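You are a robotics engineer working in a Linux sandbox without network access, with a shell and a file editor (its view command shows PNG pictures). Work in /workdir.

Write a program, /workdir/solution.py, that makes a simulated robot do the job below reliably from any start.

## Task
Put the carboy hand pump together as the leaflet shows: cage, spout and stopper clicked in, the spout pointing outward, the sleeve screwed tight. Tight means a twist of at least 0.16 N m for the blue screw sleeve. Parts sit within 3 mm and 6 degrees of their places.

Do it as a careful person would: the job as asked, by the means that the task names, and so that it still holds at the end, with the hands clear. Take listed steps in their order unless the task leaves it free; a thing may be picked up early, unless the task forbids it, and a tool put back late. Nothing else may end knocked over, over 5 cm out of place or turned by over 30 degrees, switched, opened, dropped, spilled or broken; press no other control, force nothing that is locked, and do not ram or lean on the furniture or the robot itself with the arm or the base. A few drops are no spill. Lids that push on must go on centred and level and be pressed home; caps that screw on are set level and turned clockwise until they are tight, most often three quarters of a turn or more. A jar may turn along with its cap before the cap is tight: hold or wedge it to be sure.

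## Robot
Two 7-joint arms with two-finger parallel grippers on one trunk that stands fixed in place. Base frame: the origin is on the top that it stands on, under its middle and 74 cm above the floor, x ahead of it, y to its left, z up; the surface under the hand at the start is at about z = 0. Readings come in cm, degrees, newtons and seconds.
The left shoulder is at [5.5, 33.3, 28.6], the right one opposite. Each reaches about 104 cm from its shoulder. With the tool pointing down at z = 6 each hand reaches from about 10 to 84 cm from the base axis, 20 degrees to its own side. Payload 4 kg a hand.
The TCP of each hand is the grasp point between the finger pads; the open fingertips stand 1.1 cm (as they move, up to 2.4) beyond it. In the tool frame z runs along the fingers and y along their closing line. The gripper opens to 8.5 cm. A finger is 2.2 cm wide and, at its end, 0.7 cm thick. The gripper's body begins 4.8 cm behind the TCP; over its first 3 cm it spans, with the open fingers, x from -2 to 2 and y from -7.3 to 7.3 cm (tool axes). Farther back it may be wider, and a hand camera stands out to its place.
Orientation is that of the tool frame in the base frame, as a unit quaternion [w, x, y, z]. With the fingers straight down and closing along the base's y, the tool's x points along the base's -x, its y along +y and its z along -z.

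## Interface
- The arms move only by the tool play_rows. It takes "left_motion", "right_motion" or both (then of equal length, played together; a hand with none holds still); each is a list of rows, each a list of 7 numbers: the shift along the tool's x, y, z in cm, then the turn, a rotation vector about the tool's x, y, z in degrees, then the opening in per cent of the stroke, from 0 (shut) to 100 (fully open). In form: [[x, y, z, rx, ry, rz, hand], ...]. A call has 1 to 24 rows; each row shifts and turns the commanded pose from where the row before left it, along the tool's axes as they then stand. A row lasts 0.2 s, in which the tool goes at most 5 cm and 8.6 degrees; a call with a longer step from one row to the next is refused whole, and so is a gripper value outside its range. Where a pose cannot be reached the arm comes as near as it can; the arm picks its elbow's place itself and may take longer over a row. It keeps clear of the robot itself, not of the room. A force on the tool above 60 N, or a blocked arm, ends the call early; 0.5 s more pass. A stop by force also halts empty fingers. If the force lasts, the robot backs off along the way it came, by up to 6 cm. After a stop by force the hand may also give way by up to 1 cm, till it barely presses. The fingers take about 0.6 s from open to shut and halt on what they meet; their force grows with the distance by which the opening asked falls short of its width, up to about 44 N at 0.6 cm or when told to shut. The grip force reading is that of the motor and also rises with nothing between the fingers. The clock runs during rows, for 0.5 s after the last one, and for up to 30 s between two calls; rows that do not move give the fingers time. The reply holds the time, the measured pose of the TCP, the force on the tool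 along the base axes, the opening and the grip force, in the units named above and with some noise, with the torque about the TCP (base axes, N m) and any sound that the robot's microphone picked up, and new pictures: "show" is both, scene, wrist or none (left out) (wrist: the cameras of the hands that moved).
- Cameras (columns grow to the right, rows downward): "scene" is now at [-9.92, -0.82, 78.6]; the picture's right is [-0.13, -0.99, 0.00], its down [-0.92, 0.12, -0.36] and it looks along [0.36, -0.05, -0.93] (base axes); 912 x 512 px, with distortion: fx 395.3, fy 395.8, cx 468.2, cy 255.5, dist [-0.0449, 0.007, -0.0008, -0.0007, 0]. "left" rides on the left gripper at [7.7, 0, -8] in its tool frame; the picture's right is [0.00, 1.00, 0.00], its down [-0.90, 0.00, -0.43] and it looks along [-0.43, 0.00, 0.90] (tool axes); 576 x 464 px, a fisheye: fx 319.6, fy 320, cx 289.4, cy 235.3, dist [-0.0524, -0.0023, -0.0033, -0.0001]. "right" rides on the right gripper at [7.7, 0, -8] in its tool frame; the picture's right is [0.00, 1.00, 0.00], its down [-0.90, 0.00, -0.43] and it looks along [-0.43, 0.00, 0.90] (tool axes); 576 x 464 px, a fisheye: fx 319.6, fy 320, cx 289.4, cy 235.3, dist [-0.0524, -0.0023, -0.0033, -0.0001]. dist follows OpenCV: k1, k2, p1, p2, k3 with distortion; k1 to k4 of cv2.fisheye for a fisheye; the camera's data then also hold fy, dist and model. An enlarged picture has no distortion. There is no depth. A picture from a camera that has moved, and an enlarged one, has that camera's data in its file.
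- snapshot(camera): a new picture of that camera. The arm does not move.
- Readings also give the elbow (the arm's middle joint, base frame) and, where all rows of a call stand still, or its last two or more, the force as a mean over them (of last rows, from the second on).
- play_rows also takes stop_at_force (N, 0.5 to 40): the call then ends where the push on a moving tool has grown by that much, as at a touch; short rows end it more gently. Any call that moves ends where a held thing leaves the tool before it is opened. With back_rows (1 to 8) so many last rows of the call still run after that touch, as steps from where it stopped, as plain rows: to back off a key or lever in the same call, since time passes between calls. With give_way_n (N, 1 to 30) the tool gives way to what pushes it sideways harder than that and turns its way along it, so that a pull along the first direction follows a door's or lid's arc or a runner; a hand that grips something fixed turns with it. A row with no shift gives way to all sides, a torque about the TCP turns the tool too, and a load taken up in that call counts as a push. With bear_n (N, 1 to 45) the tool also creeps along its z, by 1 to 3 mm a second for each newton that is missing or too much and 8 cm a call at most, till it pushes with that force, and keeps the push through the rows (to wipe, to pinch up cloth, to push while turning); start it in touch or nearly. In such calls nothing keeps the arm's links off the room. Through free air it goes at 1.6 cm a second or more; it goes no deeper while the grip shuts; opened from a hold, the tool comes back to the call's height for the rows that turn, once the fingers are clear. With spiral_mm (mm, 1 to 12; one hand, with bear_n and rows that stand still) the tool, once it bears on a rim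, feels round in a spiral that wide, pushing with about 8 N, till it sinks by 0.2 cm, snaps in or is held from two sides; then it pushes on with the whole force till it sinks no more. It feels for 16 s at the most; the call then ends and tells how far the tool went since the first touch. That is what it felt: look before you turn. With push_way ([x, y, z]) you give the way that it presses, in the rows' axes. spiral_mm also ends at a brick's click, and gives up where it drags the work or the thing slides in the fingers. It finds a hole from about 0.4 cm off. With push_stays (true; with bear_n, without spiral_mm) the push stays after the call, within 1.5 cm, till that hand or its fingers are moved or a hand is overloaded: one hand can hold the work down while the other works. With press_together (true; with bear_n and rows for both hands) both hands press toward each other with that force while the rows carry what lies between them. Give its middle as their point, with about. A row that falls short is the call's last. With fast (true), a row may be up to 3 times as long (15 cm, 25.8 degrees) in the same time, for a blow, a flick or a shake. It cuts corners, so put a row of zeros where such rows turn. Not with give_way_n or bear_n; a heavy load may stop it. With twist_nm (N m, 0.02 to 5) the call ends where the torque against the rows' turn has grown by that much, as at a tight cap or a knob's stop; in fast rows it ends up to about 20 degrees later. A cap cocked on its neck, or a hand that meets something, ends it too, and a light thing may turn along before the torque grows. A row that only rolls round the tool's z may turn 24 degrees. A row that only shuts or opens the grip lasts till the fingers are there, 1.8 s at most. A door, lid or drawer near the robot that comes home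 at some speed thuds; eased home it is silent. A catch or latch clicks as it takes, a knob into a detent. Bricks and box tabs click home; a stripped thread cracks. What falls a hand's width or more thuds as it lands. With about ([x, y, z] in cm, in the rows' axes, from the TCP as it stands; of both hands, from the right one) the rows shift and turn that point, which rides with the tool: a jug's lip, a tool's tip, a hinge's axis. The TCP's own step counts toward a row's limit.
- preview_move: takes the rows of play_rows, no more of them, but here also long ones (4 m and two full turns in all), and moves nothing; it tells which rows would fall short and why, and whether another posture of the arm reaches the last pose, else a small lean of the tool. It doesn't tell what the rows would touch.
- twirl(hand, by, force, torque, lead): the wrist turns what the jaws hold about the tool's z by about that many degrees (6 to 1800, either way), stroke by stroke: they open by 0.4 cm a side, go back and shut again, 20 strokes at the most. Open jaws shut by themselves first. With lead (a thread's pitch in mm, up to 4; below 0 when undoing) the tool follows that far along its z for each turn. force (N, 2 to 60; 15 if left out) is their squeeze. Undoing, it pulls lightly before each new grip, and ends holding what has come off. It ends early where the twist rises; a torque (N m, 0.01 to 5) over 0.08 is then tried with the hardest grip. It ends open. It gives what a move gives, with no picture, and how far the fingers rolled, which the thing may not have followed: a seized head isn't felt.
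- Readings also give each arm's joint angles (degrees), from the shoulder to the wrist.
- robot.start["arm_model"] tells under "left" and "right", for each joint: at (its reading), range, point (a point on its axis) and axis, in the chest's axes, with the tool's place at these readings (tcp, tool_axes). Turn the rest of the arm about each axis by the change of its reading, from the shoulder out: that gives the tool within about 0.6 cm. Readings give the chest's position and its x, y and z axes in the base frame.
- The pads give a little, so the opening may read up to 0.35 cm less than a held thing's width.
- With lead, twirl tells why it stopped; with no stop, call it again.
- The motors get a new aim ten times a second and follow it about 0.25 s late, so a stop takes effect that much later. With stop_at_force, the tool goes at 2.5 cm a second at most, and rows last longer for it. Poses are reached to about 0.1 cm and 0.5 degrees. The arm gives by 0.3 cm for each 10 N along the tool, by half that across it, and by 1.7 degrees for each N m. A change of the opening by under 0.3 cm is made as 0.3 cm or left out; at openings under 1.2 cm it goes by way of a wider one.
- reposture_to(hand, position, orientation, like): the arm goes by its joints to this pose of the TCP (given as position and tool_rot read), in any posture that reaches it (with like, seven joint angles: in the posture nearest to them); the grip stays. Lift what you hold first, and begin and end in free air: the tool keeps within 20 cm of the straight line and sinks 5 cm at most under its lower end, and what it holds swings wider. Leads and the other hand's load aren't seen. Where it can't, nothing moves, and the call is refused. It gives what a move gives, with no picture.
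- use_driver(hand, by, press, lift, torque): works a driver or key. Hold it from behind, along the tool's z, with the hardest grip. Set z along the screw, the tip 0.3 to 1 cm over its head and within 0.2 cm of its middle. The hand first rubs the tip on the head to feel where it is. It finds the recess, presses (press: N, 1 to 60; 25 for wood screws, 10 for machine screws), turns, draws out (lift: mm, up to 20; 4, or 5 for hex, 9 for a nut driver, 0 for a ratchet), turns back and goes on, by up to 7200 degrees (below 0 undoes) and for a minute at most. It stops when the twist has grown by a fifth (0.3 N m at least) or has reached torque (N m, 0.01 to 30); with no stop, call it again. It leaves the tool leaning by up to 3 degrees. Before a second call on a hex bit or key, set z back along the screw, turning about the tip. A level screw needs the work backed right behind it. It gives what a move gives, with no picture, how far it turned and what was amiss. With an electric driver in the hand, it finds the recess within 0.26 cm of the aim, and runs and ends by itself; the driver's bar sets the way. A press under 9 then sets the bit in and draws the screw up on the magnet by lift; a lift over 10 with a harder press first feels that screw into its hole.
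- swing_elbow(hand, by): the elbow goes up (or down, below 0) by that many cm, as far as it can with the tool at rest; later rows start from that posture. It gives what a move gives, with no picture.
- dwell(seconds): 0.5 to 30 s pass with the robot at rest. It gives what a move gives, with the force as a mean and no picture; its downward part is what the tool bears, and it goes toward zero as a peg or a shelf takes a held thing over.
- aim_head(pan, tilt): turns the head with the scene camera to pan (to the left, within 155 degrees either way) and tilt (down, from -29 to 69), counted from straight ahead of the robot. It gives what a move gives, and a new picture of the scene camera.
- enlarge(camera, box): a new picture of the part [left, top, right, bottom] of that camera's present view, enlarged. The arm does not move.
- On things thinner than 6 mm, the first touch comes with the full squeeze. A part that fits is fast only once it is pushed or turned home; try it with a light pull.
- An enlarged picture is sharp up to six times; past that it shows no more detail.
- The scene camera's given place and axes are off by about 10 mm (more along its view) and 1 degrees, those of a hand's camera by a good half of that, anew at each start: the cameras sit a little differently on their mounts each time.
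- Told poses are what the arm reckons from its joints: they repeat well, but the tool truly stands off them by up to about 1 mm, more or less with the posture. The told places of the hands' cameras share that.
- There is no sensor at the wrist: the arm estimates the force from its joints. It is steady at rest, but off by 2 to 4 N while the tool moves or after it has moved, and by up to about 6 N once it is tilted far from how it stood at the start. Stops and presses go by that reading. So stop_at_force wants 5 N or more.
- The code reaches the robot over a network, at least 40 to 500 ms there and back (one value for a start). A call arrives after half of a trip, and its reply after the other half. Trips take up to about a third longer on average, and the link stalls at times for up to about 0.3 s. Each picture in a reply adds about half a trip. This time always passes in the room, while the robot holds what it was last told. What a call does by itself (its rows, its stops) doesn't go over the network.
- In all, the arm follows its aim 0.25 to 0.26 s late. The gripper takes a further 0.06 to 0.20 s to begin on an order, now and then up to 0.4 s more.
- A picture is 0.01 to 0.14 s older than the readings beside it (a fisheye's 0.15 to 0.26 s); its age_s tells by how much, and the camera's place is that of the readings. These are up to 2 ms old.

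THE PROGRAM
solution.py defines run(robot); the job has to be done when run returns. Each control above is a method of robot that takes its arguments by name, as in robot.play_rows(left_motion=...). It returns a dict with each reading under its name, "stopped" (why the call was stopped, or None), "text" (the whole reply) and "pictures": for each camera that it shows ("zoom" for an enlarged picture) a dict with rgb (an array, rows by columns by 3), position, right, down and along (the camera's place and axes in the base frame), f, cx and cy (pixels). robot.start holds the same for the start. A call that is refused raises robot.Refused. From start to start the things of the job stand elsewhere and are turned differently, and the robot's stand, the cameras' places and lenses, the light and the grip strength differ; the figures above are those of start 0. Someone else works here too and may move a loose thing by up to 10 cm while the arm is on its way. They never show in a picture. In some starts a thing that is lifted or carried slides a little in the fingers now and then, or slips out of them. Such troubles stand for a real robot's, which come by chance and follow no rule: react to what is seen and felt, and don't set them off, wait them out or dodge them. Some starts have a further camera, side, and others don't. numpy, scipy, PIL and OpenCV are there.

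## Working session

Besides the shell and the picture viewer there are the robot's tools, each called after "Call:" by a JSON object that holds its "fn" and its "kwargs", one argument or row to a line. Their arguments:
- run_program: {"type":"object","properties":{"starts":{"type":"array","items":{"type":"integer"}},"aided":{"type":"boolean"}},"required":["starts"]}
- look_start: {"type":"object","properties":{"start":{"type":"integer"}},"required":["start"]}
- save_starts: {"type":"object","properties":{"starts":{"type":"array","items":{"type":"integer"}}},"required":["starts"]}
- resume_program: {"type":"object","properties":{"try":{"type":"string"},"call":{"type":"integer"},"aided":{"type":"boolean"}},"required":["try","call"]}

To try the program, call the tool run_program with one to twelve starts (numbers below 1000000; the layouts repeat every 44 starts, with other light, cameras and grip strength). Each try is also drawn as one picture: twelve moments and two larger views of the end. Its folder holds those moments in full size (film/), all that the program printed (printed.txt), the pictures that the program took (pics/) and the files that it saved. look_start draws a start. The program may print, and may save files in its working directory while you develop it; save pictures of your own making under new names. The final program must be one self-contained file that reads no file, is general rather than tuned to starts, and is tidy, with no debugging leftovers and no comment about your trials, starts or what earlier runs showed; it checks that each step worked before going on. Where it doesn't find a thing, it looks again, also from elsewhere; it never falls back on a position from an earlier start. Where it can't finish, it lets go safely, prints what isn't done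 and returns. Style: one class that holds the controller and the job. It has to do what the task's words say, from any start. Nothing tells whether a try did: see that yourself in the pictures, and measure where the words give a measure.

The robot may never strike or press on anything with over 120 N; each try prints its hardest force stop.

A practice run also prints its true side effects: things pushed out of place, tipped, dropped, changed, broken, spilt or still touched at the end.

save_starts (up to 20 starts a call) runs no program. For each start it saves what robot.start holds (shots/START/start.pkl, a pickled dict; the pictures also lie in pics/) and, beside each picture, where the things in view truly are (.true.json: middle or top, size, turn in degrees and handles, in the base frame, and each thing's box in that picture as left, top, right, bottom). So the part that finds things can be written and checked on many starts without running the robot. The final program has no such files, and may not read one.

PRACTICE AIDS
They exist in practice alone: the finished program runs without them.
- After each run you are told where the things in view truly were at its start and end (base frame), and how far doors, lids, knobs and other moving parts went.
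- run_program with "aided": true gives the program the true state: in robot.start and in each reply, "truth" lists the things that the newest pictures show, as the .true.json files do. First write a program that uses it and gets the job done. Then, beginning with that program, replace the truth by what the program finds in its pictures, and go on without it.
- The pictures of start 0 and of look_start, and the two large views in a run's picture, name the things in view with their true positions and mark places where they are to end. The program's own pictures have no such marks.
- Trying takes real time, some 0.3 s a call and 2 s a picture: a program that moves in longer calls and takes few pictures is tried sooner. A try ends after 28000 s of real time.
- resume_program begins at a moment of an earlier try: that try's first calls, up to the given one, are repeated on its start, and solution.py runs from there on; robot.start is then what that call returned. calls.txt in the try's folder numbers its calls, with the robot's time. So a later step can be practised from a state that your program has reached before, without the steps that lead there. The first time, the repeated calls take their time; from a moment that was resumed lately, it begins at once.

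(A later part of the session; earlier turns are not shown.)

```bash
cd /workdir && cat src/d_arm.py
```

```text
def unfold_arm(model, chest):
    """The arm's joints as they stand with all readings at zero, in the base frame."""
    points, axes = np.array(model['point']), np.array(model['axis'])
    tcp = shift(*model['tcp'])
    tcp[:3, :3] = Rotation.from_matrix(np.transpose(model['tool_axes'])).as_matrix()
    for index, angle in enumerate(model['at']):
        back = shift(*points[index]) @ spin(*-angle * axes[index]) @ shift(*-points[index])
        points[index:], axes[index:], tcp = carry(back, points[index:]), axes[index:] @ back[:3, :3].T, back @ tcp
    points, tcp = points + chest, shift(*chest) @ tcp
    return Record(points=points, axes=axes, tcp=tcp, signs=np.sign(axes.sum(1)), limits=np.array(model['range']),
                  shoulder=np.r_[points[0, :2], points[1, 2]], lengths=np.diff([*points[[1, 3, 5], 2], tcp[2, 3]]))


def forward(arm, joints):
    """The TCP's pose and the elbow's place at these joint angles."""
    pose = np.eye(4)
    for index, (point, axis, angle) in enumerate(zip(arm.points, arm.axes, joints)):
        if index == 3:
            elbow = carry(pose, point)
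        pose = pose @ shift(*point) @ spin(*angle * axis) @ shift(*-point)
    return pose @ arm.tcp, elbow


def zyz(matrix, sign):
    """Angles about z, y and z that give these rotations, the middle one with this sign."""
    return np.degrees(np.stack([np.arctan2(sign * matrix[..., 1, 2], sign * matrix[..., 0, 2]),
                                sign * np.arccos(np.clip(matrix[..., 2, 2], -1, 1)),
                                np.arctan2(sign * matrix[..., 2, 1], -sign * matrix[..., 2, 0])], -1))


def postures(arm, poses):
    """Joint angles for each pose, with the elbow swung and the wrist flipped in several ways, and their strain.

    The strain is infinite where the pose is out of reach.
    """
    poses = np.array(poses)[:, None]
    upper, fore, hand = arm.lengths
    swing = np.radians(np.arange(-45, 46, 15))[:, None]
    span = poses[..., :3, 3] - hand * poses[..., :3, 2] - arm.shoulder
    length = norm(span, axis=-1, keepdims=True)
    ahead = span / length
    up = [0, 0, 1] - ahead[..., 2:] * ahead
    up /= norm(up, axis=-1, keepdims=True) + 1e-9
    rise = np.arccos(np.clip((upper ** 2 + length ** 2 - fore ** 2) / (2 * upper * length), -1, .999))
    first = np.cos(rise) * ahead + np.sin(rise) * (np.cos(swing) * up + np.sin(swing) * np.cross(ahead, up))
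    second = span - upper * first
    second /= norm(second, axis=-1, keepdims=True)
    hinge = np.cross(first, second)
    hinge /= norm(hinge, axis=-1, keepdims=True)
    shoulder = zyz(np.stack([np.cross(hinge, first), hinge, first], -1), np.sign(np.cross(first, hinge)[..., 2]))
    bend = np.degrees(np.arccos(np.clip((first * second).sum(-1, keepdims=True), -1, 1)))
    wrist = np.stack([np.cross(hinge, second), hinge, second], -2) @ poses[..., :3, :3] @ arm.tcp[:3, :3].T
    joints = np.hstack([np.concatenate([shoulder, bend, zyz(wrist, sign)], -1) for sign in (1, -1)]) * arm.signs
    room = np.minimum(joints - arm.limits[:, 0], arm.limits[:, 1] - joints) / [1, 1, 1, .4, 1.5, 1.5, 1.5]
    strain = (ramp(room, 25, 5) ** 2).sum(-1) + np.tile(swing[:, 0], 2) ** 2 * 2 + (joints[..., 4] / 250) ** 2
    strain += ramp(abs(joints[..., 5]), 22, 4) + ramp(joints[..., 3], 55, 25)
    return joints, np.where((room.min(-1) > 6) & (joints[..., 3] > 25), strain, np.inf)


def limb(start, end, radius):
    return spheres(np.linspace(start, end, int(norm(end - start) / 3) + 2), radius)


def arm_spheres(arm, tcp, elbow):
    """The arm from the upper arm to the gripper's back, as spheres."""
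    wrist, flange = carry(tcp, [(0, 0, -arm.lengths[2]), (0, 0, -20)])
    return np.r_[limb(arm.shoulder + .4 * (elbow - arm.shoulder), elbow, 5.5), limb(elbow, wrist, 5),
                 limb(wrist, flange, 4.7)]


def gripper_spheres(tcp, width):
    """The gripper's outside, as small spheres."""
    points = []
    for low, high in zip(*gripper_boxes(width)):
        block = grid(*(np.linspace(a, b, int((b - a) / 1.6) + 2) for a, b in zip(low, high)))
        points.append(block[((block == low) | (block == high)).any(1)])
    return spheres(carry(tcp, np.vstack(points)), .7)


def sphere_gap(some, others):
    """The narrowest gap between two sets of spheres."""
    return (cdist(some[:, :3], others[:, :3]) - some[:, 3:] - others[:, 3]).min(initial=np.inf)


def gripper_gap(tcp, width, obstacles, floor):
    """How much room the gripper has; its parts farther from the fingertips ask for more."""
    low, high = gripper_boxes(width)
    wanted = np.array([0, .05, .15, .3] * 2 + [.7] * 3)
    local = carry(inverse(tcp), obstacles[:, :3])
    near = (abs(local - [2, 0, -8]) - obstacles[:, 3:] < [12, 11, 14]).all(1)
    beyond = np.maximum(low - local[near, None], local[near, None] - high)
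    gaps = norm(np.maximum(beyond, 0), axis=2) + np.minimum(beyond.max(2), 0) - obstacles[near, 3:] - wanted
    heights = carry(tcp, box_corners(low, high))[..., 2].min(1) - floor - wanted
    return min(gaps.min(initial=3.), heights.min())


def raised(pose, height):
    return shift(z=height) @ pose


def twins(name, pose):
    """The poses in which the part looks and fits as in this one."""
    return [pose @ spin(z=angle) for angle in range(0, 1 if name == 'spout' else 360, 15)]


def grip_at(pose, width, drawback=0., roll=0):
    """A tool pose in a part's frame, the width between the fingers there, and how far it must be able to roll on."""
    return Record(pose=pose, width=width, drawback=drawback, roll=roll)


def lying_stopper_grips():
    """Grips that keep off the surface under a lying stopper: across its head, end to end, or on its head's faces."""
    found, head, tip = [], grid(0, 0, np.linspace(.8, 2, 13)), fingertip(1.6)
    for side, pitch, place in product((1, -1), range(30, 136, 15), np.arange(-.4, 3.3, .3)):
        corner = 1.1 * abs(np.cos(np.radians(pitch)))
        pose = shift(side * (.62 - corner), 0, place) @ tool(0, side * pitch) @ shift(z=-tip)
        x, _, z = carry(inverse(pose), head).T
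        overlap = np.mean((abs(x) < 1.05) & (z < tip - .05))
        if overlap > .45:
            found.append(grip_at(pose, 1.6, 4.5 - 3 * overlap + abs(pitch - 45) / 60))
    for side, offset in product((90, -90), (0, -.5, .5, -1, 1)):
        for middle, width, depth, drawback in ((1, 2., .55, 3), (1.4, 1.2, -.45, 7)):
            pose = shift(z=middle) @ spin(x=side) @ tool(0) @ shift(offset, 0, depth - fingertip(width))
            found.append(grip_at(pose, width, drawback + abs(offset)))
    return found


@cache
def grips(name, fitting=True):
    """The grips for seating a part, or else all those for moving it about."""
    spec, found = PARTS[name], []
    surface = spheres(skin(SHAPES[name], .25), 0)
    tip, middle = fingertip(spec.width), max(spec.heights) + .2
    for side in (0, 180, 90, 270) if name == 'spout' else (0,):
        for pitch, height, offset in product(range(-60, 61, 15), spec.heights, (.5, .1, -.3)):
            if pitch or offset == .5:
                pose = shift(z=height) @ tool(side, pitch) @ shift(-offset * np.sign(pitch), 0, -tip)
                drawback = abs(pitch) / 30 + abs(height - spec.heights[0]) / 2 + .5 - offset + min(side, 1) * 1.5
                found.append(grip_at(pose, spec.width, drawback))
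        for pitch, depth, offset in product(range(-180, 180, 15), () if fitting else (.9, .5), (0, -.7, .7)):
            if offset == 0 or abs(pitch) == 90:
                pose = shift(z=middle) @ tool(side, pitch) @ shift(offset, 0, depth - tip)
                found.append(grip_at(pose, spec.width, 1.9 - depth + abs(offset)))
    if name == 'stopper':
        found += [grip for grip in lying_stopper_grips() if lean_of(grip.pose) > 115 or not fitting]
    return [grip for grip in found if all(
        gripper_gap(raised(grip.pose, -lift * grip.pose[2, 2]), grip.width + .2, surface, -np.inf) > -.03
        for lift in (0, 1.5, 3))]


def presses(name):
    """Poses of the shut fingers with their lowest edge just above the point at which a part is pressed home."""
    return [grip_at(shift(*PRESS_POINTS[name]) @ shift(z=.4) @ tool(heading, pitch)
                    @ shift(-np.sign(pitch), 0, -fingertip(0)), 0., abs(pitch) / 20)
            for pitch in (0, 3, -3, 15, -15) for heading in range(0, 360 if name == 'spout' else 1, 30)]


def steadying(name):
    """Tool poses in the body's frame that steady the pump while this part goes on, and the width they pinch."""
    if name == 'stopper':
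        return [shift(SPOUT_SOCKET, 0, height) @ tool(heading, pitch) @ shift(z=-fingertip(1.2))
                for height in (7.8, 8.8) for heading, pitch in ((180, 15), (180, 30), (0, -15), (0, -30))], 1.2
    return [shift(VENT_SOCKET, 0, 4.7) @ tool(heading, pitch) @ shift(z=.8 - fingertip(1.6))
            for heading in (0, -15, 15) for pitch in (45, 37, 52)], 1.6


SLEEVE_GRIP = grip_at(shift(z=2.8) @ tool(0) @ shift(z=-fingertip(6)), 6.7, roll=TIGHTENING_STROKE)
```

```bash
cd /workdir && cat src/e_class.py
```

```text
class Setback(Exception):
    """A step did not work out as it should."""


TROUBLES = Setback, ArithmeticError, LookupError, ValueError, cv2.error


class PumpFitter:
    """The controller of both arms, and the job."""

    def __init__(self, robot):
        self.robot, self.state = robot, robot.start
        self.arms = {hand: unfold_arm(self.state['arm_model'][hand], self.state['chest position']) for hand in OTHER}
        self.opening = {hand: STROKE for hand in OTHER}
        self.mount = {hand: np.zeros(6) for hand in OTHER}
        self.held = {hand: None for hand in OTHER}
        self.rest = {hand: self.best_posture(hand, shift(28, self.side(hand) * 33, 36) @ tool(self.side(hand) * 130))
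                     for hand in OTHER}
        self.lens, self.gains, self.calibrated = {}, {}, set()
        self.poses, self.fitted, self.clicked = {}, {}, {}
        self.leaflet, self.trays, self.stand, self.top = None, [], None, None
        self.snaps, self.setbacks, self.holder = 0, 0, None

    # Readings and single calls

    def call(self, control, **arguments):
        try:
            reply = getattr(self.robot, control)(**arguments)
        except self.robot.Refused as refusal:
            raise Setback(f'{control} was refused: {refusal}') from refusal
        if 'left_position' in reply:
            self.state = reply
        self.snaps += sum('snap' in line for line in reply['text'].split('\n') if line.startswith('heard'))
        return reply

    @staticmethod
    def side(hand):
        return 1 if hand == 'left' else -1

    def tcp(self, hand):
        w, x, y, z = self.state[f'{hand}_tool_rot']
        pose = shift(*self.state[f'{hand}_position'])
        pose[:3, :3] = Rotation.from_quat([x, y, z, w]).as_matrix()
        return pose

    def joints(self, hand):
        return np.array(self.state[f'{hand}_joint angles'])

    def width(self, hand):
        return self.state[f'{hand}_gripper_width']

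    def force(self, hand):
        return np.array(self.state[f'{hand}_ft_force'])

    def play(self, hand, steps, **options):
        """Plays rows with the present opening; tells why they were stopped, if they were."""
        rows = [[*map(float, step), 100 * self.opening[hand] / STROKE] for step in steps]
        for first in range(0, len(rows), 24):
            stopped = self.call('play_rows', **{f'{hand}_motion': rows[first:first + 24]}, **options)['stopped']
            if stopped:
                return stopped
        return None

    def set_jaws(self, hand, opening):
        self.opening[hand] = float(min(opening, STROKE))
        self.play(hand, np.zeros((2, 6)))

    def glide(self, hand, target, step=2., **options):
        """Takes the tool straight to the target."""
        way = inverse(self.tcp(hand)) @ target
        turn = Rotation.from_matrix(way[:3, :3]).as_rotvec(degrees=True)
        count = int(max(norm(way[:3, 3]) / step, norm(turn) / 6)) + 1
        return self.play(hand, [np.r_[way[:3, 3] @ spin(*turn * row / count)[:3, :3], turn] / count
                                for row in range(count)], **options)

    def ease(self, hand, target):
        """Glides to a target that should be reached without touching anything."""
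        if self.glide(hand, target, .6, stop_at_force=10) or norm(difference(self.tcp(hand), target)[:3]) > .5:
            raise Setback(f'the {hand} hand did not get through')

    def feel_down(self, hand, target, beyond):
        """Lowers the tool gently to the target and on by that much at most; tells whether it touched."""
        height = self.tcp(hand)[2, 3] - target[2, 3]
        if height > 2 and self.glide(hand, raised(target, 1.2), max(.2, height / 24), stop_at_force=6):
            return True
        return bool(self.glide(hand, raised(target, -beyond), .15, stop_at_force=6))

    def rise(self, hand, height):
        self.glide(hand, raised(self.tcp(hand), height))

    def bear_down(self, hand, force, steps=np.zeros((5, 6)), **options):
        return self.play(hand, steps, bear_n=force, push_way=(-self.tcp(hand)[2, :3]).tolist(), **options)

    # What stands in the way

    def floor(self, pose):
        """Height of the surface under a pose."""
        return TRAY_FLOOR * any((abs(carry(inverse(tray), pose[:3, 3])[:2]) < TRAY).all() for tray in self.trays)

    def pump(self):
        """The body and the parts fitted so far, in the body's frame."""
        return SHAPES['body'] + [solid for name, seat in self.fitted.items() for solid in placed(seat, SHAPES[name])]

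    def fixtures(self):
        """The stands of the spout and the stopper."""
        return [] if self.stand is None else placed(self.stand, SPOUT_STAND)

    def solids(self, name):
        return self.pump() if name == 'body' else SHAPES[name]

    def surface(self, name, pose=None):
        """Points all over a loose part, or over the pump as far as it is built."""
        extra = [carry(seat, SKINS[each]) for each, seat in self.fitted.items() if name == 'body']
        return carry(self.poses[name] if pose is None else pose, np.vstack([SKINS[name], *extra]))

    def obstacles(self, without=(), **moved):
        """Everything but the arms, as spheres."""
        found = [limb(np.zeros(3), np.array([0, 0, 80]), 5)]
        found += [limb(arm.shoulder * [1, 1, 0], arm.shoulder, 5.5) for arm in self.arms.values()]
        found += [spheres(self.surface(name, pose), .03)
                  for name, pose in {**self.poses, **moved}.items() if name not in without]
        found += [spheres(carry(tray, frame_points(TRAY[0] - .2, TRAY[1] - .2, 1.0)), .35) for tray in self.trays]
        if self.leaflet is not None:
            board = grid(0, np.arange(-20, 21, 2), np.arange(0, 27, 1.6))
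            found.append(spheres(carry(self.leaflet, board + board[:, 2:] * [LEAFLET_SLOPE, 0, 0] + [.5, 0, 0]), 1.8))
        if self.stand is not None:
            found.append(spheres(skin(self.fixtures(), .35), .05))
        return np.vstack(found)

    def arm_at(self, hand, joints, width=STROKE, pose=None):
        """A whole arm in this posture, as spheres; pose is the exact place of its tool."""
        tcp, elbow = forward(self.arms[hand], joints)
        tcp = tcp if pose is None else pose
        return np.r_[arm_spheres(self.arms[hand], tcp, elbow) + [0, 0, 0, 1], gripper_spheres(tcp, width)]

    def arm_now(self, hand):
        return self.arm_at(hand, self.joints(hand), self.width(hand))

    def room(self, hand, tcp, elbow, width, obstacles):
        """The narrowest gaps that the gripper and the links of this arm leave to the obstacles."""
        floor = 28 if self.top is None else self.floor(tcp) - .1
        links = sphere_gap(arm_spheres(self.arms[hand], tcp, elbow), obstacles[obstacles[:, 2] > 12])
        return np.array([gripper_gap(tcp, width, obstacles, floor), links - .5])

    # Moving through free air

    def best_posture(self, hand, pose):
        joints, strain = postures(self.arms[hand], [pose])
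        return joints[0, strain[0].argmin()]

    def posture_near(self, hand, pose, like):
        """The posture for this pose that is nearest to the given one; None if it is out of reach."""
        joints, strain = postures(self.arms[hand], [pose])
        change = np.where(np.isfinite(strain[0]), norm(joints[0] - like, axis=1), np.inf)
        return joints[0, change.argmin()] if np.isfinite(change.min()) else None

    def stance(self, hand, poses, widths, obstacles, hover, along=False, roll=0, least=.1, like=None):
        """The best of these tool poses that the hand can go into from hover above; None if none will do.

        With along, it goes in along the tool's z instead; with roll, the wrist must be able to turn on by that much.
        With like, a posture with the wrist bent the same way as in that one is preferred.
        """
        def back(pose, distance):
            return pose @ shift(z=-distance) if along else raised(pose, distance)

        arm, best = self.arms[hand], None
        indices = [index for index, pose in enumerate(poses) if pose[2, 2] < -.42 and abs(pose[2, 1]) < .2]
        if not indices:
            return None
        joints, strain = postures(arm, [poses[index] for index in indices])
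        above, strain_above = postures(arm, [back(poses[index], hover) for index in indices])
        costs = strain + strain_above / 2 + ramp(abs(above - joints).max(2), 20, 45) * 3
        if like is not None:
            costs += joints[..., 5] * like[5] < 0
        costs[(abs(above - joints).max(2) > 45) | (abs(joints[..., 6] + roll * arm.signs[6]) > 166)] = np.inf
        for row in np.argsort(costs.min(1)):
            column, pose = costs[row].argmin(), poses[indices[row]]
            if costs[row, column] >= (best.cost if best else np.inf):
                break
            elbow, gap = forward(arm, joints[row, column])[1], np.inf
            others = [back(pose, hover / share) for share in (4, 2, 1)]
            others += [pose @ spin(z=angle) for angle in np.linspace(roll, 0, int(abs(roll) / 25 + .99), False)]
            for tcp, width in [(pose, width) for width in widths] + [(other, widths[0]) for other in others]:
                gap = min(gap, *self.room(hand, tcp, elbow, width, obstacles))
                if gap < least:
                    break
            cost = costs[row, column] + 1.5 * ramp(gap, least + .5, least)
            if gap >= least and (best is None or cost < best.cost):
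                best = Record(cost=cost, index=indices[row], pose=pose, joints=joints[row, column],
                              hover=back(pose, hover), above=above[row, column])
        return best

    def handiest(self, poses, width, without=(), hover=1, **needs):
        """The hand that gets into one of these tool poses most easily, and its stance; None if neither does."""
        obstacles, options = self.obstacles(without), []
        for hand in OTHER:
            stance = self.stance(hand, poses, [width], np.r_[obstacles, self.parked(OTHER[hand])], hover, **needs)
            if stance:
                options.append((stance.cost + norm(self.tcp(hand)[:3, 3] - stance.pose[:3, 3]) / 40, hand, stance))
        return min(options)[1:] if options else None

    def gauge(self, hand):
        """A function that tells how much room the gripper, the links and the load would have in a posture."""
        obstacles = np.r_[self.obstacles(), self.arm_now(OTHER[hand])]
        load = self.held[hand] and carry(self.held[hand].pose, skin(SHAPES[self.held[hand].name], 1))

        def gap(joints):
            tcp, elbow = forward(self.arms[hand], joints)
            gaps = self.room(hand, tcp, elbow, self.width(hand), obstacles)
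            if load is None:
                return np.r_[gaps, 3]
            carried = spheres(carry(tcp, load), .2)
            near = norm(obstacles[:, :3] - carried[0, :3], axis=1) < 18
            return np.r_[gaps, min(sphere_gap(carried, obstacles[near]), carried[:, 2].min() - TRAY_FLOOR)]

        return gap

    def route(self, hand, goal):
        """Postures by way of which the arm gets to the goal posture in free air; None if there are none."""
        arm, start, gap = self.arms[hand], self.joints(hand), self.gauge(hand)
        ends = [forward(arm, joints)[0] for joints in (start, goal)]
        tight = [gap(joints) - [.2, .6, .2] for joints in (start, goal)]

        def roomy(joints):
            away = [ramp(norm(forward(arm, joints)[0][:3, 3] - end[:3, 3]), 5, 13) for end in ends]
            return (gap(joints) > np.minimum((tight + np.outer(away, [1.3, 0, 1.3])).min(0), [1.3, .8, 1.3])).all()

        def free(first, second):
            count = int(np.abs(second - first) @ [1, 1, .8, .8, .5, .5, .2] / 2.5) + 2
            shares = np.random.default_rng(0).permutation(np.arange(1, count)) / count
            return all(roomy(first + share * (second - first)) for share in shares)

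        options = [[]]
        for height in (4, 8, 14, 22, 30):
            level = min(end[2, 3] for end in ends) + height
            options.append([self.posture_near(hand, raised(end, level - end[2, 3]), like)
                            for end, like in zip(ends, (start, goal)) if level > end[2, 3] + 1])
        options += [[*vias[:1], self.rest[hand], *vias[1:]] for vias in options[1:4]]
        scatter = np.random.default_rng(1).normal(size=(150, 7)) * [15, 15, 10, 20, 25, 25, 50]
        options += [[np.clip((start + goal) / 2 + offset, *(arm.limits + [8, -8]).T)] for offset in scatter]
        for vias in options:
            path = [start, *(via for via in vias if via is not None), goal]
            if all(free(*leg) for leg in zip(path, path[1:])):
                return path
        return None

    def travel(self, hand, goal, pose=None):
        """Takes the arm to the goal posture in short hops; pose is the exact place of the tool there."""
        arm, path = self.arms[hand], self.route(hand, goal)
        if path is None:
            raise Setback(f'no free way for the {hand} arm')
        hops = []
        for first, second in zip(path, path[1:]):
            distance = norm(difference(forward(arm, first)[0], forward(arm, second)[0])[:3])
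            count = int(max(distance / 16, (abs(second - first) / [30, 30, 40, 30, 50, 40, 70]).max())) + 1
            hops += list(np.linspace(first, second, count + 1)[1:])
        for joints in hops[:-1]:
            self.hop(hand, joints)
        self.hop(hand, goal, pose)

    def hop(self, hand, joints, pose=None, splits=2):
        """Takes the arm to a posture near by; if that is refused, in smaller parts."""
        pose = forward(self.arms[hand], joints)[0] if pose is None else pose
        x, y, z, w = Rotation.from_matrix(pose[:3, :3]).as_quat().tolist()
        try:
            reply = self.call('reposture_to', hand=hand, position=pose[:3, 3].tolist(), orientation=[w, x, y, z],
                              like=joints.tolist())
        except Setback:
            if not splits:
                raise
            self.hop(hand, (self.joints(hand) + joints) / 2, None, splits - 1)
            self.hop(hand, joints, pose, splits - 1)
        else:
            if reply['stopped']:
                raise Setback(f'the {hand} arm was stopped: {reply["stopped"]}')

    def park(self, hand):
        if abs(self.joints(hand) - self.rest[hand]).max() > 12:
            self.travel(hand, self.rest[hand])

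    def parked(self, hand):
        return self.arm_at(hand, self.rest[hand])

    # Seeing

    def view(self, hand, picture):
        told = shift(*picture['position'])
        told[:3, :3] = Rotation.from_matrix(np.transpose([picture[k] for k in ('right', 'down', 'along')])).as_matrix()
        if hand not in self.gains:
            self.gains[hand] = white_balance(picture['rgb'])
        grippers = [(self.tcp(each), self.width(each)) for each in OTHER
                    if norm(self.tcp(each)[:3, 3] - self.tcp(hand)[:3, 3]) < 22]
        return Record(rgb=np.float32(picture['rgb'] * self.gains[hand]), hand=hand, tcp=self.tcp(hand),
< truncated lines 294-297 >
    def snapshot(self, hand):
        view = self.lens[hand] = self.view(hand, self.call('snapshot', camera=hand)['pictures'][hand])
        lit = cv2.erode(np.uint8(cv2.blur(view.rgb.max(2), (5, 5)) > 14), np.ones((7, 7), np.uint8))
        view.valid = np.float32(lit * ~finger_mask(view))
        view.maps = colour_maps(view)
        return view

    def zoom(self, hand, points, margin):
        """An enlarged view of these points, with a margin round them."""
        lens = self.lens[hand]
        eye = self.tcp(hand) @ inverse(lens.tcp) @ lens.told @ nudge(np.eye(4), self.mount[hand])
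        size = np.array(lens.rgb.shape[1::-1])
        pixels = np.clip(project(lens, points, eye), 0, size)
        half = np.ptp(pixels, axis=0).max() / 2 + margin * lens.focal[0] / norm(points.mean(0) - eye[:3, 3])
        half = int(np.clip(half, 48, size.min() / 2 - 30))
        middle = np.int32(np.clip((pixels.min(0) + pixels.max(0)) / 2, half, size - half))
        reply = self.call('enlarge', camera=hand, box=[*(middle - half).tolist(), *(middle + half).tolist()])
        return self.view(hand, reply['pictures']['zoom'])

    def screens(self, name, eye, place):
        """The solids of whatever may hide a part at this place from eye."""
        things = [(self.tcp(hand) @ load.pose, load.name) for hand, load in self.held.items() if load]
        things += [(pose, each) for each, pose in self.poses.items()
                   if each != name and cdist(np.linspace(place, eye, 16)[2:], self.surface(each)).min() < 3]
        solids = [solid for pose, each in things for solid in placed(pose, self.solids(each))]
        return solids + self.fixtures() if name in ('spout', 'stopper') else solids

    def hidden(self, name, tcp):
        """The share of a part that other things hide from the camera of a hand in this pose."""
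        points, eye = self.surface(name)[::3], carry(tcp, CAMERA)
        return behind_solids(points, eye, self.screens(name, eye, points.mean(0))).mean()

    def recognise(self, view, name, guesses, reach):
        """The best fit of the part near one of the guessed poses; None if the view does not show it."""
        solids, maps, middle = self.solids(name), colour_maps(view, 4), MIDDLES[name]
        others = self.screens(name, view.eye[:3, 3], carry(guesses[0], middle))
        blind = .5 * np.float32(finger_mask(view, 4) | (silhouette(view, others, 4) > 0))
        evidence = [np.maximum(image, blind) for image in maps[PARTS[name].colour]]
        if name == 'body' and self.fitted:
            evidence = [np.max([image, *evidence, *maps['red'], *maps['pale']], 0) for image in maps['white']]

        def match(pose, distance):
            return match_colour(view, evidence, solids, pose, distance)

        def fit_from(pose, _, share):
            turn = 10 if name in ('body', 'spout') or abs(pose[2, 2]) < .99 else .1
            lift = .05 if name in ('body', 'spout') else .12
            slack = [1, 1, lift, .2, .2, turn] if view.hand in self.calibrated else [1, 1, 1, 2, 2, turn]
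            fit = fit_edges(view, solids, pose, slack, others=others)
            fit.share, fit.merit = share, fit.score * (1 + max(share, 0)) * (.65 if lean_of(pose) > 135 else 1)
            return fit if fit.quality > (.5 if share > .15 else .72) else None

        matches = sorted((match(guess, reach) for guess in guesses), key=lambda each: -each[1])
        if len(guesses) == 1:
            return best_fit([fit_from(*match(matches[0][0], 1)), fit_from(guesses[0], *match(guesses[0], .2)[1:])])
        leans, floor = [round(lean_of(each[0]) / 10) for each in matches], self.floor(guesses[0] @ shift(*middle))
        matches = [match(raised(pose, self.floor(pose @ shift(*middle)) - floor), 1)
                   for rank, (pose, *_) in enumerate(matches) if rank < 4 or leans.index(leans[rank]) == rank]
        best = best_fit(fit_from(*each) for each in matches if each[2] > .15)
        if best and lean_of(best.pose) > 10 and name != 'spout':
            best = best_fit([best, fit_from(*match(self.guesses(name, carry(best.pose, middle))[0], .2))])
        return best

    def guesses(self, name, place):
        """All the ways in which the part may rest with its middle at this place."""
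        spot = shift(place[0], place[1])
        return [raised(spot @ rest, self.floor(spot)) for rest in resting_poses(name)]

    def look_at(self, hand, name, unsure=False):
        """Looks at a part where it was last seen and notes its pose; tells how far off that is."""
        pose, points = self.poses[name], self.surface(name)
        middle = carry(pose, MIDDLES[name])
        view = self.zoom(hand, points[norm(points[:, :2] - middle[:2], axis=1) < 7], 1.5)
        fit = self.recognise(view, name, [pose], 3.5)
        if unsure or fit is None or fit.quality < .72:
            guesses = self.guesses(name, middle)
            fit = best_fit([fit, self.recognise(view, name, guesses, 5.5),
                            lean_of(pose) > 10 and self.recognise(view, name, guesses[:1], .5)])
        if fit:
            self.note_pose(name, fit.pose)
        elif self.hidden(name, self.tcp(hand)) < .6:
            del self.poses[name]
            self.search([self.snapshot(hand)], [name])
        if name not in self.poses:
            raise Setback(f'the {name} is not where it was')
        return difference(pose, self.poses[name])

    def study(self, name):
        """Takes a close look at a loose part from a slant, to be sure of how it rests."""
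        middle = shift(*self.surface(name).mean(0))
        poses = [middle @ tool(heading, 15) @ shift(-1, 0, -10) for heading in range(0, 360, 30)]
        hidden = [self.hidden(name, pose) for pose in poses]
        poses = [pose for pose, share in zip(poses, hidden) if share < min(hidden) + .15]
        choice = self.handiest(poses[self.setbacks % 3::3] if self.setbacks > 1 else poses, STROKE, least=1.5)
        if choice:
            hand, stance = choice
            self.park(OTHER[hand])
            self.travel(hand, stance.joints, stance.pose)
            self.look_at(hand, name, unsure=True)

    def note_pose(self, name, pose):
        if name == 'spout' and lean_of(pose) < 10:
            self.stand = pose
        if name == 'stopper' and lean_of(pose) < 10 and self.stand is not None:
            step = difference(pose, self.stand @ STOPPER_RING)
            pose = raised(pose, step[2]) if norm(step[:2]) < .8 else pose
        self.poses[name] = pose

    def find_furniture(self, views):
        """Finds the leaflet and the trays, and where the table is bare."""
        def evidence(images, height):
            return from_above(views, [2 * image - 1 for image in images], height)

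        wood = [view.maps['wood'] for view in views]
        paper = [view.maps['neutral'] * ramp(view.maps['light'] / np.median(view.maps['light'][tone > .5]), 1.05, 1.3)
                 if (tone > .5).any() else tone for view, tone in zip(views, wood)]
        across, depth, beside = np.arange(-20, 20.5), 3 * LEAFLET_SLOPE, evidence(wood, 3)
        pose, score = match_outline(
            [(from_above(views, wood, 0), grid([-1, -2], across)), (-beside, grid(depth, across)),
             (evidence(paper, 1), grid(LEAFLET_SLOPE, across)), (beside, grid(depth + np.arange(-1, 3), [22, 23])),
             (beside, grid(depth + np.arange(-1, 3), [-22, -23]))], range(0, 360, 3))
        self.leaflet = pose if score > .55 else self.leaflet
        if self.leaflet is not None:
            board = grid(0, np.linspace(-21.5, 21.5, 12), np.linspace(.3, 27, 8))
            board = carry(self.leaflet, board + board[:, 2:] * [LEAFLET_SLOPE, 0, 0])
            for view in views:
                cv2.fillConvexPoly(view.valid, cv2.convexHull(np.int32(project(view, board))), 0)
        inner, outer, self.trays = -evidence(wood, .8), evidence(wood, .8), []
        top = np.uint8(evidence(wood, 0) > .3)
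        for _ in range(2):
            pose, score = match_outline(
                [(inner, np.vstack([frame_points(TRAY[0] - band, TRAY[1] - band) for band in (.5, 1.5)])),
                 (outer, np.vstack([frame_points(TRAY[0] + band, TRAY[1] + band) for band in (.5, 1.5)]))],
                range(0, 180, 2))
            if score > .4:
                self.trays.append(pose)
                within = (abs(carry(inverse(pose), TABLE)[..., :2]) < TRAY).all(2)
                inner[within], top[within] = -1, 1
        top = cv2.morphologyEx(top, cv2.MORPH_OPEN, np.ones((7, 7), np.uint8))
        self.top = cv2.morphologyEx(top, cv2.MORPH_CLOSE, np.ones((25, 25), np.uint8))

    def on_table(self, place):
        cell = np.int32(2 * (place[:2] - TABLE[0, 0, :2]))
        return (cell >= 0).all() and (cell < self.top.shape).all() and self.top[tuple(cell)]

    def patches(self, view, colour):
        """The patches of this colour that the view shows on the table: their places and sizes."""
        found = []
        for image in view.maps[colour]:
            mask = cv2.morphologyEx(np.uint8(image > .5), cv2.MORPH_CLOSE, np.ones((3, 3), np.uint8))
            count, labels, boxes, middles = cv2.connectedComponentsWithStats(mask)
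            for label in range(1, count):
                place = on_level(view, middles[label], 1.5 if colour == 'red' else 3.5)
                scale = norm(place - view.eye[:3, 3]) / view.focal[0]
                area, size = boxes[label, 4] * scale ** 2, boxes[label, 2:4].max() * scale
                if not (.7 if colour == 'red' else 3) < area < 130 or size > 18 or not self.on_table(place):
                    continue
                patch = labels == label
                near, far = (cv2.dilate(np.uint8(patch), np.ones((span, span), np.uint8)) for span in (3, 7))
                grey = view.maps['light'] * view.maps['neutral']
                stands_out = colour != 'white' or grey[patch].mean() > 1.22 * np.percentile(grey[far > near], 70)
                if stands_out and view.valid[patch].mean() > .6 and area > size * .6 * (colour == 'white'):
                    found.append(Record(view=view, place=place, size=size))
        return found

    def search(self, views, names):
        """Looks for these parts among the coloured patches of the views, and notes those that it finds."""
        for colour in ('blue', 'pale', 'white', 'red'):
            wanted, found = [name for name in names if PARTS[name].colour == colour], []
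            seen = [self.surface(name) for name in self.poses if name == 'body' or PARTS[name].colour == colour]
            for patch in sorted((patch for view in views if wanted for patch in self.patches(view, colour)),
                                key=lambda patch: norm(patch.place - patch.view.eye[:3, 3]) - patch.size):
                if any(norm(each - patch.place, axis=1).min() < min(2.2, 14 - patch.size) for each in seen):
                    continue
                close = self.zoom(patch.view.hand, patch.place[None], patch.size / 2 + 3)
                for name in wanted:
                    fit = self.recognise(close, name, self.guesses(name, patch.place), 7)
                    if fit and fit.quality > .62 and fit.share > .3 and self.on_table(fit.pose[:3, 3]):
                        found.append((fit, name))
                        seen.append(self.surface(name, fit.pose))
            for fit, name in sorted(found, key=lambda entry: -entry[0].quality * (1 + entry[0].share)):
                points = self.surface(name, fit.pose)
                if name not in self.poses and all(cdist(points, self.surface(each)).min(1).mean() > 1
                                                  for each in self.poses):
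                    self.note_pose(name, fit.pose)

    def go_and_look(self, hand, x, y, height=36):
        """Takes a hand to an overview with its camera aimed about at (x, y) and gives its picture."""
        poses = [shift(x, y, height) @ tool(heading) @ shift(6) for heading in range(0, 360, 15)]
        joints, strain = postures(self.arms[hand], poses)
        strain += np.array([abs(wrap(heading)) / 45 for heading in range(0, 360, 15)])[:, None]
        row, column = np.unravel_index(strain.argmin(), strain.shape)
        if not np.isfinite(strain[row, column]):
            raise Setback(f'the {hand} hand cannot look there')
        self.travel(hand, joints[row, column], poses[row])
        return self.snapshot(hand)

    def survey(self, names):
        """Finds the furniture and these parts, from more places if need be."""
        for name in names:
            self.poses.pop(name, None)
        views = []
        for hand in sorted(OTHER, key=lambda hand: self.side(hand) * self.tcp(hand)[1, 3]):
            views.append(self.go_and_look(hand, 34, self.side(hand) * 19))
        self.find_furniture(views)
        self.search(views, names)
        for hand, x, y in (('right', 60, -8), ('left', 60, 12), ('right', 36, -40), ('left', 36, 40),
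                           ('right', 28, -2), ('left', 28, 2), ('right', 60, -35), ('left', 60, 35)):
            missing = [name for name in names if name not in self.poses]
            if not missing and self.leaflet is not None:
                return
            try:
                self.park(OTHER[hand])
                views.append(self.go_and_look(hand, x, y))
            except Setback:
                continue
            self.find_furniture(views)
            self.search(views[-1:], missing)

    def calibrate(self, hand):
        """Works out how the hand's camera truly sits, from several views of the body."""
        self.park(OTHER[hand])
        fits, headings, agreed = [], [], False
        obstacles = np.r_[self.obstacles(), self.parked(OTHER[hand])]
        for distance, pitch, aside in ((22, 0, 7), (13, 0, -5), (11, 0, 0), (12, -30, 0), (12, 25, 0)):
            options = [heading for heading in range(0, 360, 15)
                       if len(headings) != 2 or abs(wrap(heading - headings[1])) > 110]
            middle = shift(*self.poses['body'][:2, 3], 4)
            stance = self.stance(hand, [middle @ tool(heading, pitch) @ shift(0, aside, -distance)
                                        for heading in options], [STROKE], obstacles, 1, least=1.5)
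            if stance is None:
                continue
            headings.append(options[stance.index])
            self.travel(hand, stance.joints, stance.pose)
            fit = self.recognise(self.zoom(hand, self.surface('body'), 2.5), 'body', [self.poses['body']], 5)
            if fit and fit.quality > .65:
                fits.append(fit_edges(fit.view, self.pump(), fit.pose, [1, 1, 1, 2, 2, 5], reach=.15))
                self.mount[hand], self.poses['body'], agreed = adjust_mount(fits, self.poses['body'])
        if len(fits) < 3 or not agreed:
            self.mount[hand] = np.zeros(6)
            raise Setback('the views of the body do not agree')
        self.calibrated.add(hand)
```

```bash
cd /workdir && sed -n 1,290p src/f_job.py
```

```text
    # Planning

    def picks(self, name, fitting=True):
        """The ways to take a part up, the best first. After setbacks their order is shaken up."""
        found, pose, luck = [], self.poses[name], np.random.default_rng(self.setbacks)
        for hand in OTHER:
            obstacles = np.r_[self.obstacles([name]), self.parked(OTHER[hand])]
            for grip in grips(name, fitting):
                poses = [twin @ grip.pose for twin in twins(name, pose)]
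                hover = max(4, self.surface(name)[:, 2].max() - max(each[2, 3] for each in poses) + 4.9)
                for spare in (1.3, .6):
                    stance = self.stance(hand, poses, [grip.width + spare, grip.width + .2], obstacles, hover)
                    if stance:
                        cost = grip.drawback + stance.cost + 2 * (1.3 - spare) + luck.random() * self.setbacks / 2
                        found.append(Record(cost=cost, hand=hand, grip=grip, stance=stance, like=stance.joints,
                                            opening=grip.width + spare))
                        break
        return sorted(found, key=lambda pick: pick.cost)

    def steadied(self, name):
        """Whether the work at this part's seat needs the other hand."""
        return name in ('spout', 'stopper') or name == 'sleeve' and name in self.fitted

    def workplace(self, hand, name, body, least=.12):
        """The other hand's stance, if it is needed, and what is then in this hand's way; None if there is no room."""
        obstacles = self.obstacles([name], body=body)
        if not self.steadied(name):
            return None, np.r_[obstacles, self.parked(OTHER[hand])]
        poses, width = steadying(name)
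        column = limb(*carry(body, [(PARTS[name].seat[0, 3], 0, z) for z in (20, 40)]), 6.5)
        hold = self.stance(OTHER[hand], [body @ pose for pose in poses], [width + 1.6],
                           np.r_[obstacles, self.parked(hand), column], 6, along=True, least=least)
        return hold and (hold, np.r_[obstacles, self.arm_at(OTHER[hand], hold.joints, 3, hold.pose) + [0, 0, 0, .4]])

    def placing(self, hand, name, grip, body, obstacles, like, least=.12):
        """The stance in which the hand has this grip on the part in its seat; None if there is none."""
        seats = twins(name, body @ self.fitted.get(name, PARTS[name].seat))
        return self.stance(hand, [seat @ grip.pose for seat in seats], [grip.width + .9, grip.width + .1], obstacles,
                           min(PARTS[name].entry + 3, 6 if name in self.fitted else np.inf),
                           roll=grip.roll, least=least, like=like)

    def pump_goals(self, name):
        """Poses in which the pump may stand for the work on this part, each with the trouble of bringing it there."""
        body = self.poses['body']
        yield 0, body
        if not self.steadied(name):
            return
        around, pump = self.obstacles(['body']), spheres(self.surface('body', np.eye(4))[::7], .3)
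        around = around[(norm(around[:, :2] - body[:2, 3], axis=1) < 27) & (around[:, 2] < 20)]
        steps = [np.r_[x, y, 0, 0, 0, turn]
                 for x, y, turn in grid([-8, -4, 0, 4], [-8, -4, 0, 4, 8], range(-165, 166, 15))]
        for trouble, step in sorted(((1 + abs(step[5]) / 180 + norm(step[:2]) / 3, step) for step in steps),
                                    key=lambda entry: entry[0])[1:]:
            if self.on_table(nudge(body, step)[:3, 3]) and all(
                    sphere_gap(np.c_[carry(nudge(body, step * share), pump[:, :3]), pump[:, 3]], around) > .5
                    for share in (1, .75, .5, .25)):
                yield trouble, nudge(body, step)

    def plan(self, name, options, reluctance=1):
        """The best of these hands and grips for work at the part's seat, and where the pump has to stand for it."""
        best = None
        for trouble, body in self.pump_goals(name) if options else ():
            if best and trouble * reluctance + options[0].cost + .7 >= best.cost:
                break
            for hand in OTHER:
                own = [option for option in options if option.hand == hand]
                place = own and self.workplace(hand, name, body)
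                for option in own if place else ():
                    cost = trouble * reluctance + option.cost + (place[0].cost if place[0] else 0)
                    if best and cost >= best.cost:
                        break
                    stance = self.placing(hand, name, option.grip, body, place[1], option.like)
                    if stance and (best is None or cost + stance.cost < best.cost):
                        best = Record(cost=cost + stance.cost, option=option, hand=hand, stance=stance, hold=place[0],
                                      body=body if trouble else None)
        return best

    def arrange(self, name, options):
        """Plans work at the part's seat and brings the pump to where that needs it; None if there is no way."""
        for reluctance in (1, 4, 10, 30):
            plan = self.plan(name, options(), reluctance)
            if plan is None or plan.body is None:
                return plan
            self.move_pump(plan.body)
        raise Setback('the pump does not come to stand right')

    def arrange_empty(self, name, some_grips):
        """The plan for work on a part that is in its seat, with one of these grips."""
        options = [Record(cost=grip.drawback, hand=hand, grip=grip, like=None)
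                   for grip in sorted(some_grips, key=lambda grip: grip.drawback) for hand in OTHER]
        plan = self.arrange(name, lambda: options)
        if plan is None:
            raise Setback(f'no hand can get at the {name}')
        return plan

    def free_spots(self, name, near):
        """Resting poses for the part at free places, first the upright ones and the near ones."""
        if name == 'spout' and self.stand is not None:
            yield self.stand
        obstacles, size = self.obstacles([name]), np.ptp(SKINS[name], axis=0).max() / 2
        obstacles, spots = obstacles[obstacles[:, 2] < 12], []
        for place in sorted(grid(np.arange(18, 76, 2.), np.arange(-50, 51, 2.)), key=lambda spot: norm(spot - near)):
            gap = (norm(obstacles[:, :2] - place[:2], axis=1) - obstacles[:, 3]).min()
            if (gap > size + 3 and all(norm(place - spot) > 7 for spot in spots)
                    and all(self.on_table(place + offset) for offset in grid([-5, 5], [-5, 5]))):
                spots.append(place)
        for place in spots[:10] if name != 'spout' else ():
            yield from (pose for pose in self.guesses(name, place) if lean_of(pose) < 1)
        for place in spots[:10]:
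            yield from [pose for pose in self.guesses(name, place) if 60 < lean_of(pose) < 120][::2]

    def within_reach(self, name, pose):
        """Whether the part could be seated, or else stood upright, with one grip if it rested in this pose."""
        now, self.poses[name] = self.poses[name], pose
        picks = self.picks(name)
        handy = lean_of(pose) > 45 and any(lean_of(pick.grip.pose) > 130 for pick in picks) or self.plan(name, picks)
        self.poses[name] = now
        return bool(handy)

    # Handling parts

    def pick(self, name, way):
        hand, grip, stance = way.hand, way.grip, way.stance
        self.park(OTHER[hand])
        self.set_jaws(hand, way.opening)
        self.travel(hand, stance.above, stance.hover)
        self.look_at(hand, name)
        twin = twins(name, self.poses[name])[stance.index]
        target, hover = twin @ grip.pose, stance.hover[2, 3] - stance.pose[2, 3]
        change = difference(stance.pose, target)
        if norm(change[:3]) > .6 or norm(change[3:]) > 8:
            raise Setback(f'the {name} has moved')
        self.ease(hand, raised(target, hover))
        self.ease(hand, target)
        self.set_jaws(hand, 0)
        del self.poses[name]
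        if abs(self.width(hand) - grip.width) > .35:
            raise Setback(f'the fingers missed the {name}')
        pose = inverse(self.tcp(hand)) @ twin
        pose[1, 3] = inverse(grip.pose)[1, 3]
        self.held[hand] = Record(name=name, pose=pose, width=grip.width)
        self.glide(hand, raised(self.tcp(hand), hover), 1)
        self.check_hold(hand)

    def see_load(self, hand):
        """Sees how the held part sits in the fingers; tells whether it is there."""
        load, tcp = self.held[hand], self.tcp(hand)
        pose = tcp @ load.pose
        fit = self.fit_held(self.zoom(hand, carry(pose, SKINS[load.name]), .9), load.name, pose)
        if fit:
            load.pose = inverse(tcp) @ fit.pose
        return fit is not None and abs(self.width(hand) - load.width) < .45

    def check_hold(self, hand):
        if not self.see_load(hand):
            raise Setback(f'the {self.held[hand].name} has slipped')

    def fit_held(self, view, name, pose):
        """The fit of a part between the fingers: as it was gripped or, if that matches less well, slid down."""
        def best_of(steps, axes, slack):
            return max((fit_edges(view, SHAPES[name], shift(*axes[:3, :3] @ step) @ pose, [*slack, .3, .5, .3], axes,
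                                  reach=.12) for step in steps), key=lambda each: each.score)

        fit = best_of(grid([0, -.15, .15], 0), view.tcp, [.15, .1, .05])
        strayed = norm(difference(pose, fit.pose)[:3]) > .18
        if strayed or fit.quality < .88:
            downward = view.tcp @ spin(y=np.degrees(np.arctan2(-view.tcp[2, 0], -view.tcp[2, 2])))
            slid = best_of(grid(0, 0, np.arange(.3, 2.2, .3)), downward, [.06, .1, .2])
            if (slid.score - fit.score) / (abs(fit.score) + 2) > (-.1 if strayed else .18):
                fit = slid
        return fit if fit.quality > .45 else None

    def let_go(self, hand, height, along=False):
        """Opens the fingers a little and draws the hand back."""
        self.set_jaws(hand, self.width(hand) + 1)
        self.held[hand] = None
        self.glide(hand, self.tcp(hand) @ shift(z=-height) if along else raised(self.tcp(hand), height), 1.5)

    def put_down(self, hand, goal):
        """Sets the held part down in this resting pose, if the hand can; tells whether it did."""
        name, width = self.held[hand].name, self.width(hand)
        stance = self.stance(hand, [twin @ inverse(self.held[hand].pose) for twin in twins(name, goal)],
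                             [width + 1, width + .1], np.r_[self.obstacles(), self.parked(OTHER[hand])], 5,
                             like=self.joints(hand))
        if stance is None or self.route(hand, stance.above) is None:
            return False
        self.travel(hand, stance.above, stance.hover)
        self.see_load(hand)
        target = twins(name, goal)[stance.index] @ inverse(self.held[hand].pose)
        self.ease(hand, raised(target, 5))
        self.feel_down(hand, target, .05)
        self.let_go(hand, 7)
        self.poses[name] = goal
        self.look_at(hand, name, unsure=True)
        return True

    def relay(self, name):
        """Moves the part to a pose from which it can be seated, or at least turns it further upright."""
        lean, picks = lean_of(self.poses[name]), self.picks(name, False)
        clutter = {hand: np.r_[self.obstacles([name]), self.parked(OTHER[hand])] for hand in OTHER}
        for goal in self.free_spots(name, self.poses[name][:3, 3]) if picks else ():
            way = next((pick for pick in picks if self.stance(
                pick.hand, [twin @ pick.grip.pose for twin in twins(name, goal)], [pick.grip.width + 1],
                clutter[pick.hand], 5, least=.15)), None)
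            if way and (lean_of(goal) < lean - 45 or self.within_reach(name, goal)):
                self.pick(name, way)
                if not self.put_down(way.hand, goal):
                    raise Setback(f'the {name} cannot be set down as planned')
                return
        raise Setback(f'there is no way to take the {name}')

    def approach_pump(self, hand, stance):
        """Takes a hand to where it can go into this stance, and makes sure that the pump still stands there."""
        self.travel(hand, stance.above, stance.hover)
        before = self.poses['body']
        change = self.look_at(hand, 'body')
        if norm(change[:3]) > 1 or abs(change[5]) > 10:
            raise Setback('the body has moved')
        return self.poses['body'] @ inverse(before) @ stance.pose

    def steady(self, hand, name, stance):
        """Pinches the pump so that it stays put while the other hand works."""
        poses, width = steadying(name)
        self.set_jaws(hand, width + 1.6)
        self.approach_pump(hand, stance)
        target = self.poses['body'] @ poses[stance.index]
        self.ease(hand, target @ shift(z=-5))
        self.ease(hand, target)
        self.set_jaws(hand, 0)
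        self.holder = hand
        if abs(self.width(hand) - width) > .35:
            raise Setback('the steadying hand missed its hold')

    def release_pump(self):
        """Takes the steadying hand, if there is one, off the pump."""
        hand, self.holder = self.holder, None
        if hand:
            self.let_go(hand, 6, along=True)

    def take_stand(self, name, plan, opening):
        """Brings both hands to where the plan for a seated part has them; gives the working hand's target."""
        before = self.poses['body']
        if plan.hold:
            self.park(plan.hand)
            self.steady(OTHER[plan.hand], name, plan.hold)
        else:
            self.park(OTHER[plan.hand])
        self.set_jaws(plan.hand, opening)
        self.approach_pump(plan.hand, plan.stance)
        return self.poses['body'] @ inverse(before) @ plan.stance.pose

    def press(self, hand, limit):
        """Pushes down harder and harder till something snaps in; tells whether it did."""
        snaps = self.snaps
        for force in (*range(12, limit - 2, 6), limit):
            self.bear_down(hand, force)
            if self.snaps > snaps:
                break
        self.rise(hand, .03 * force)
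        return self.snaps > snaps

    def press_with_tips(self, name):
        """Presses a part home with shut fingertips; tells whether it snapped in."""
        plan = self.arrange_empty(name, presses(name))
        hand, target = plan.hand, self.take_stand(name, plan, 5)
        self.set_jaws(hand, 0)
        self.ease(hand, raised(target, 2.5))
        snaps = self.snaps
        self.feel_down(hand, target, 1.2)
        self.press(hand, 45)
        self.rise(hand, 5)
        self.set_jaws(hand, 5)
        self.release_pump()
        return self.snaps > snaps

    def carry_to_pump(self, hand):
        """Brings the held part above its seat; gives the stance, and that of the other hand if it is needed."""
        load = self.held[hand]
        for _ in range(3):
            place = self.workplace(hand, load.name, self.poses['body'], 0)
            stance = place and self.placing(hand, load.name, grip_at(inverse(load.pose), load.width),
                                            self.poses['body'], place[1], self.joints(hand), 0)
            if stance is None:
                break
            self.travel(hand, stance.above, stance.hover)
            change = self.look_at(hand, 'body')
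            if norm(change[:3]) < .8 and abs(change[5]) < 8:
                return stance, place[0]
        raise Setback(f'the {load.name} cannot be brought to its seat')
```

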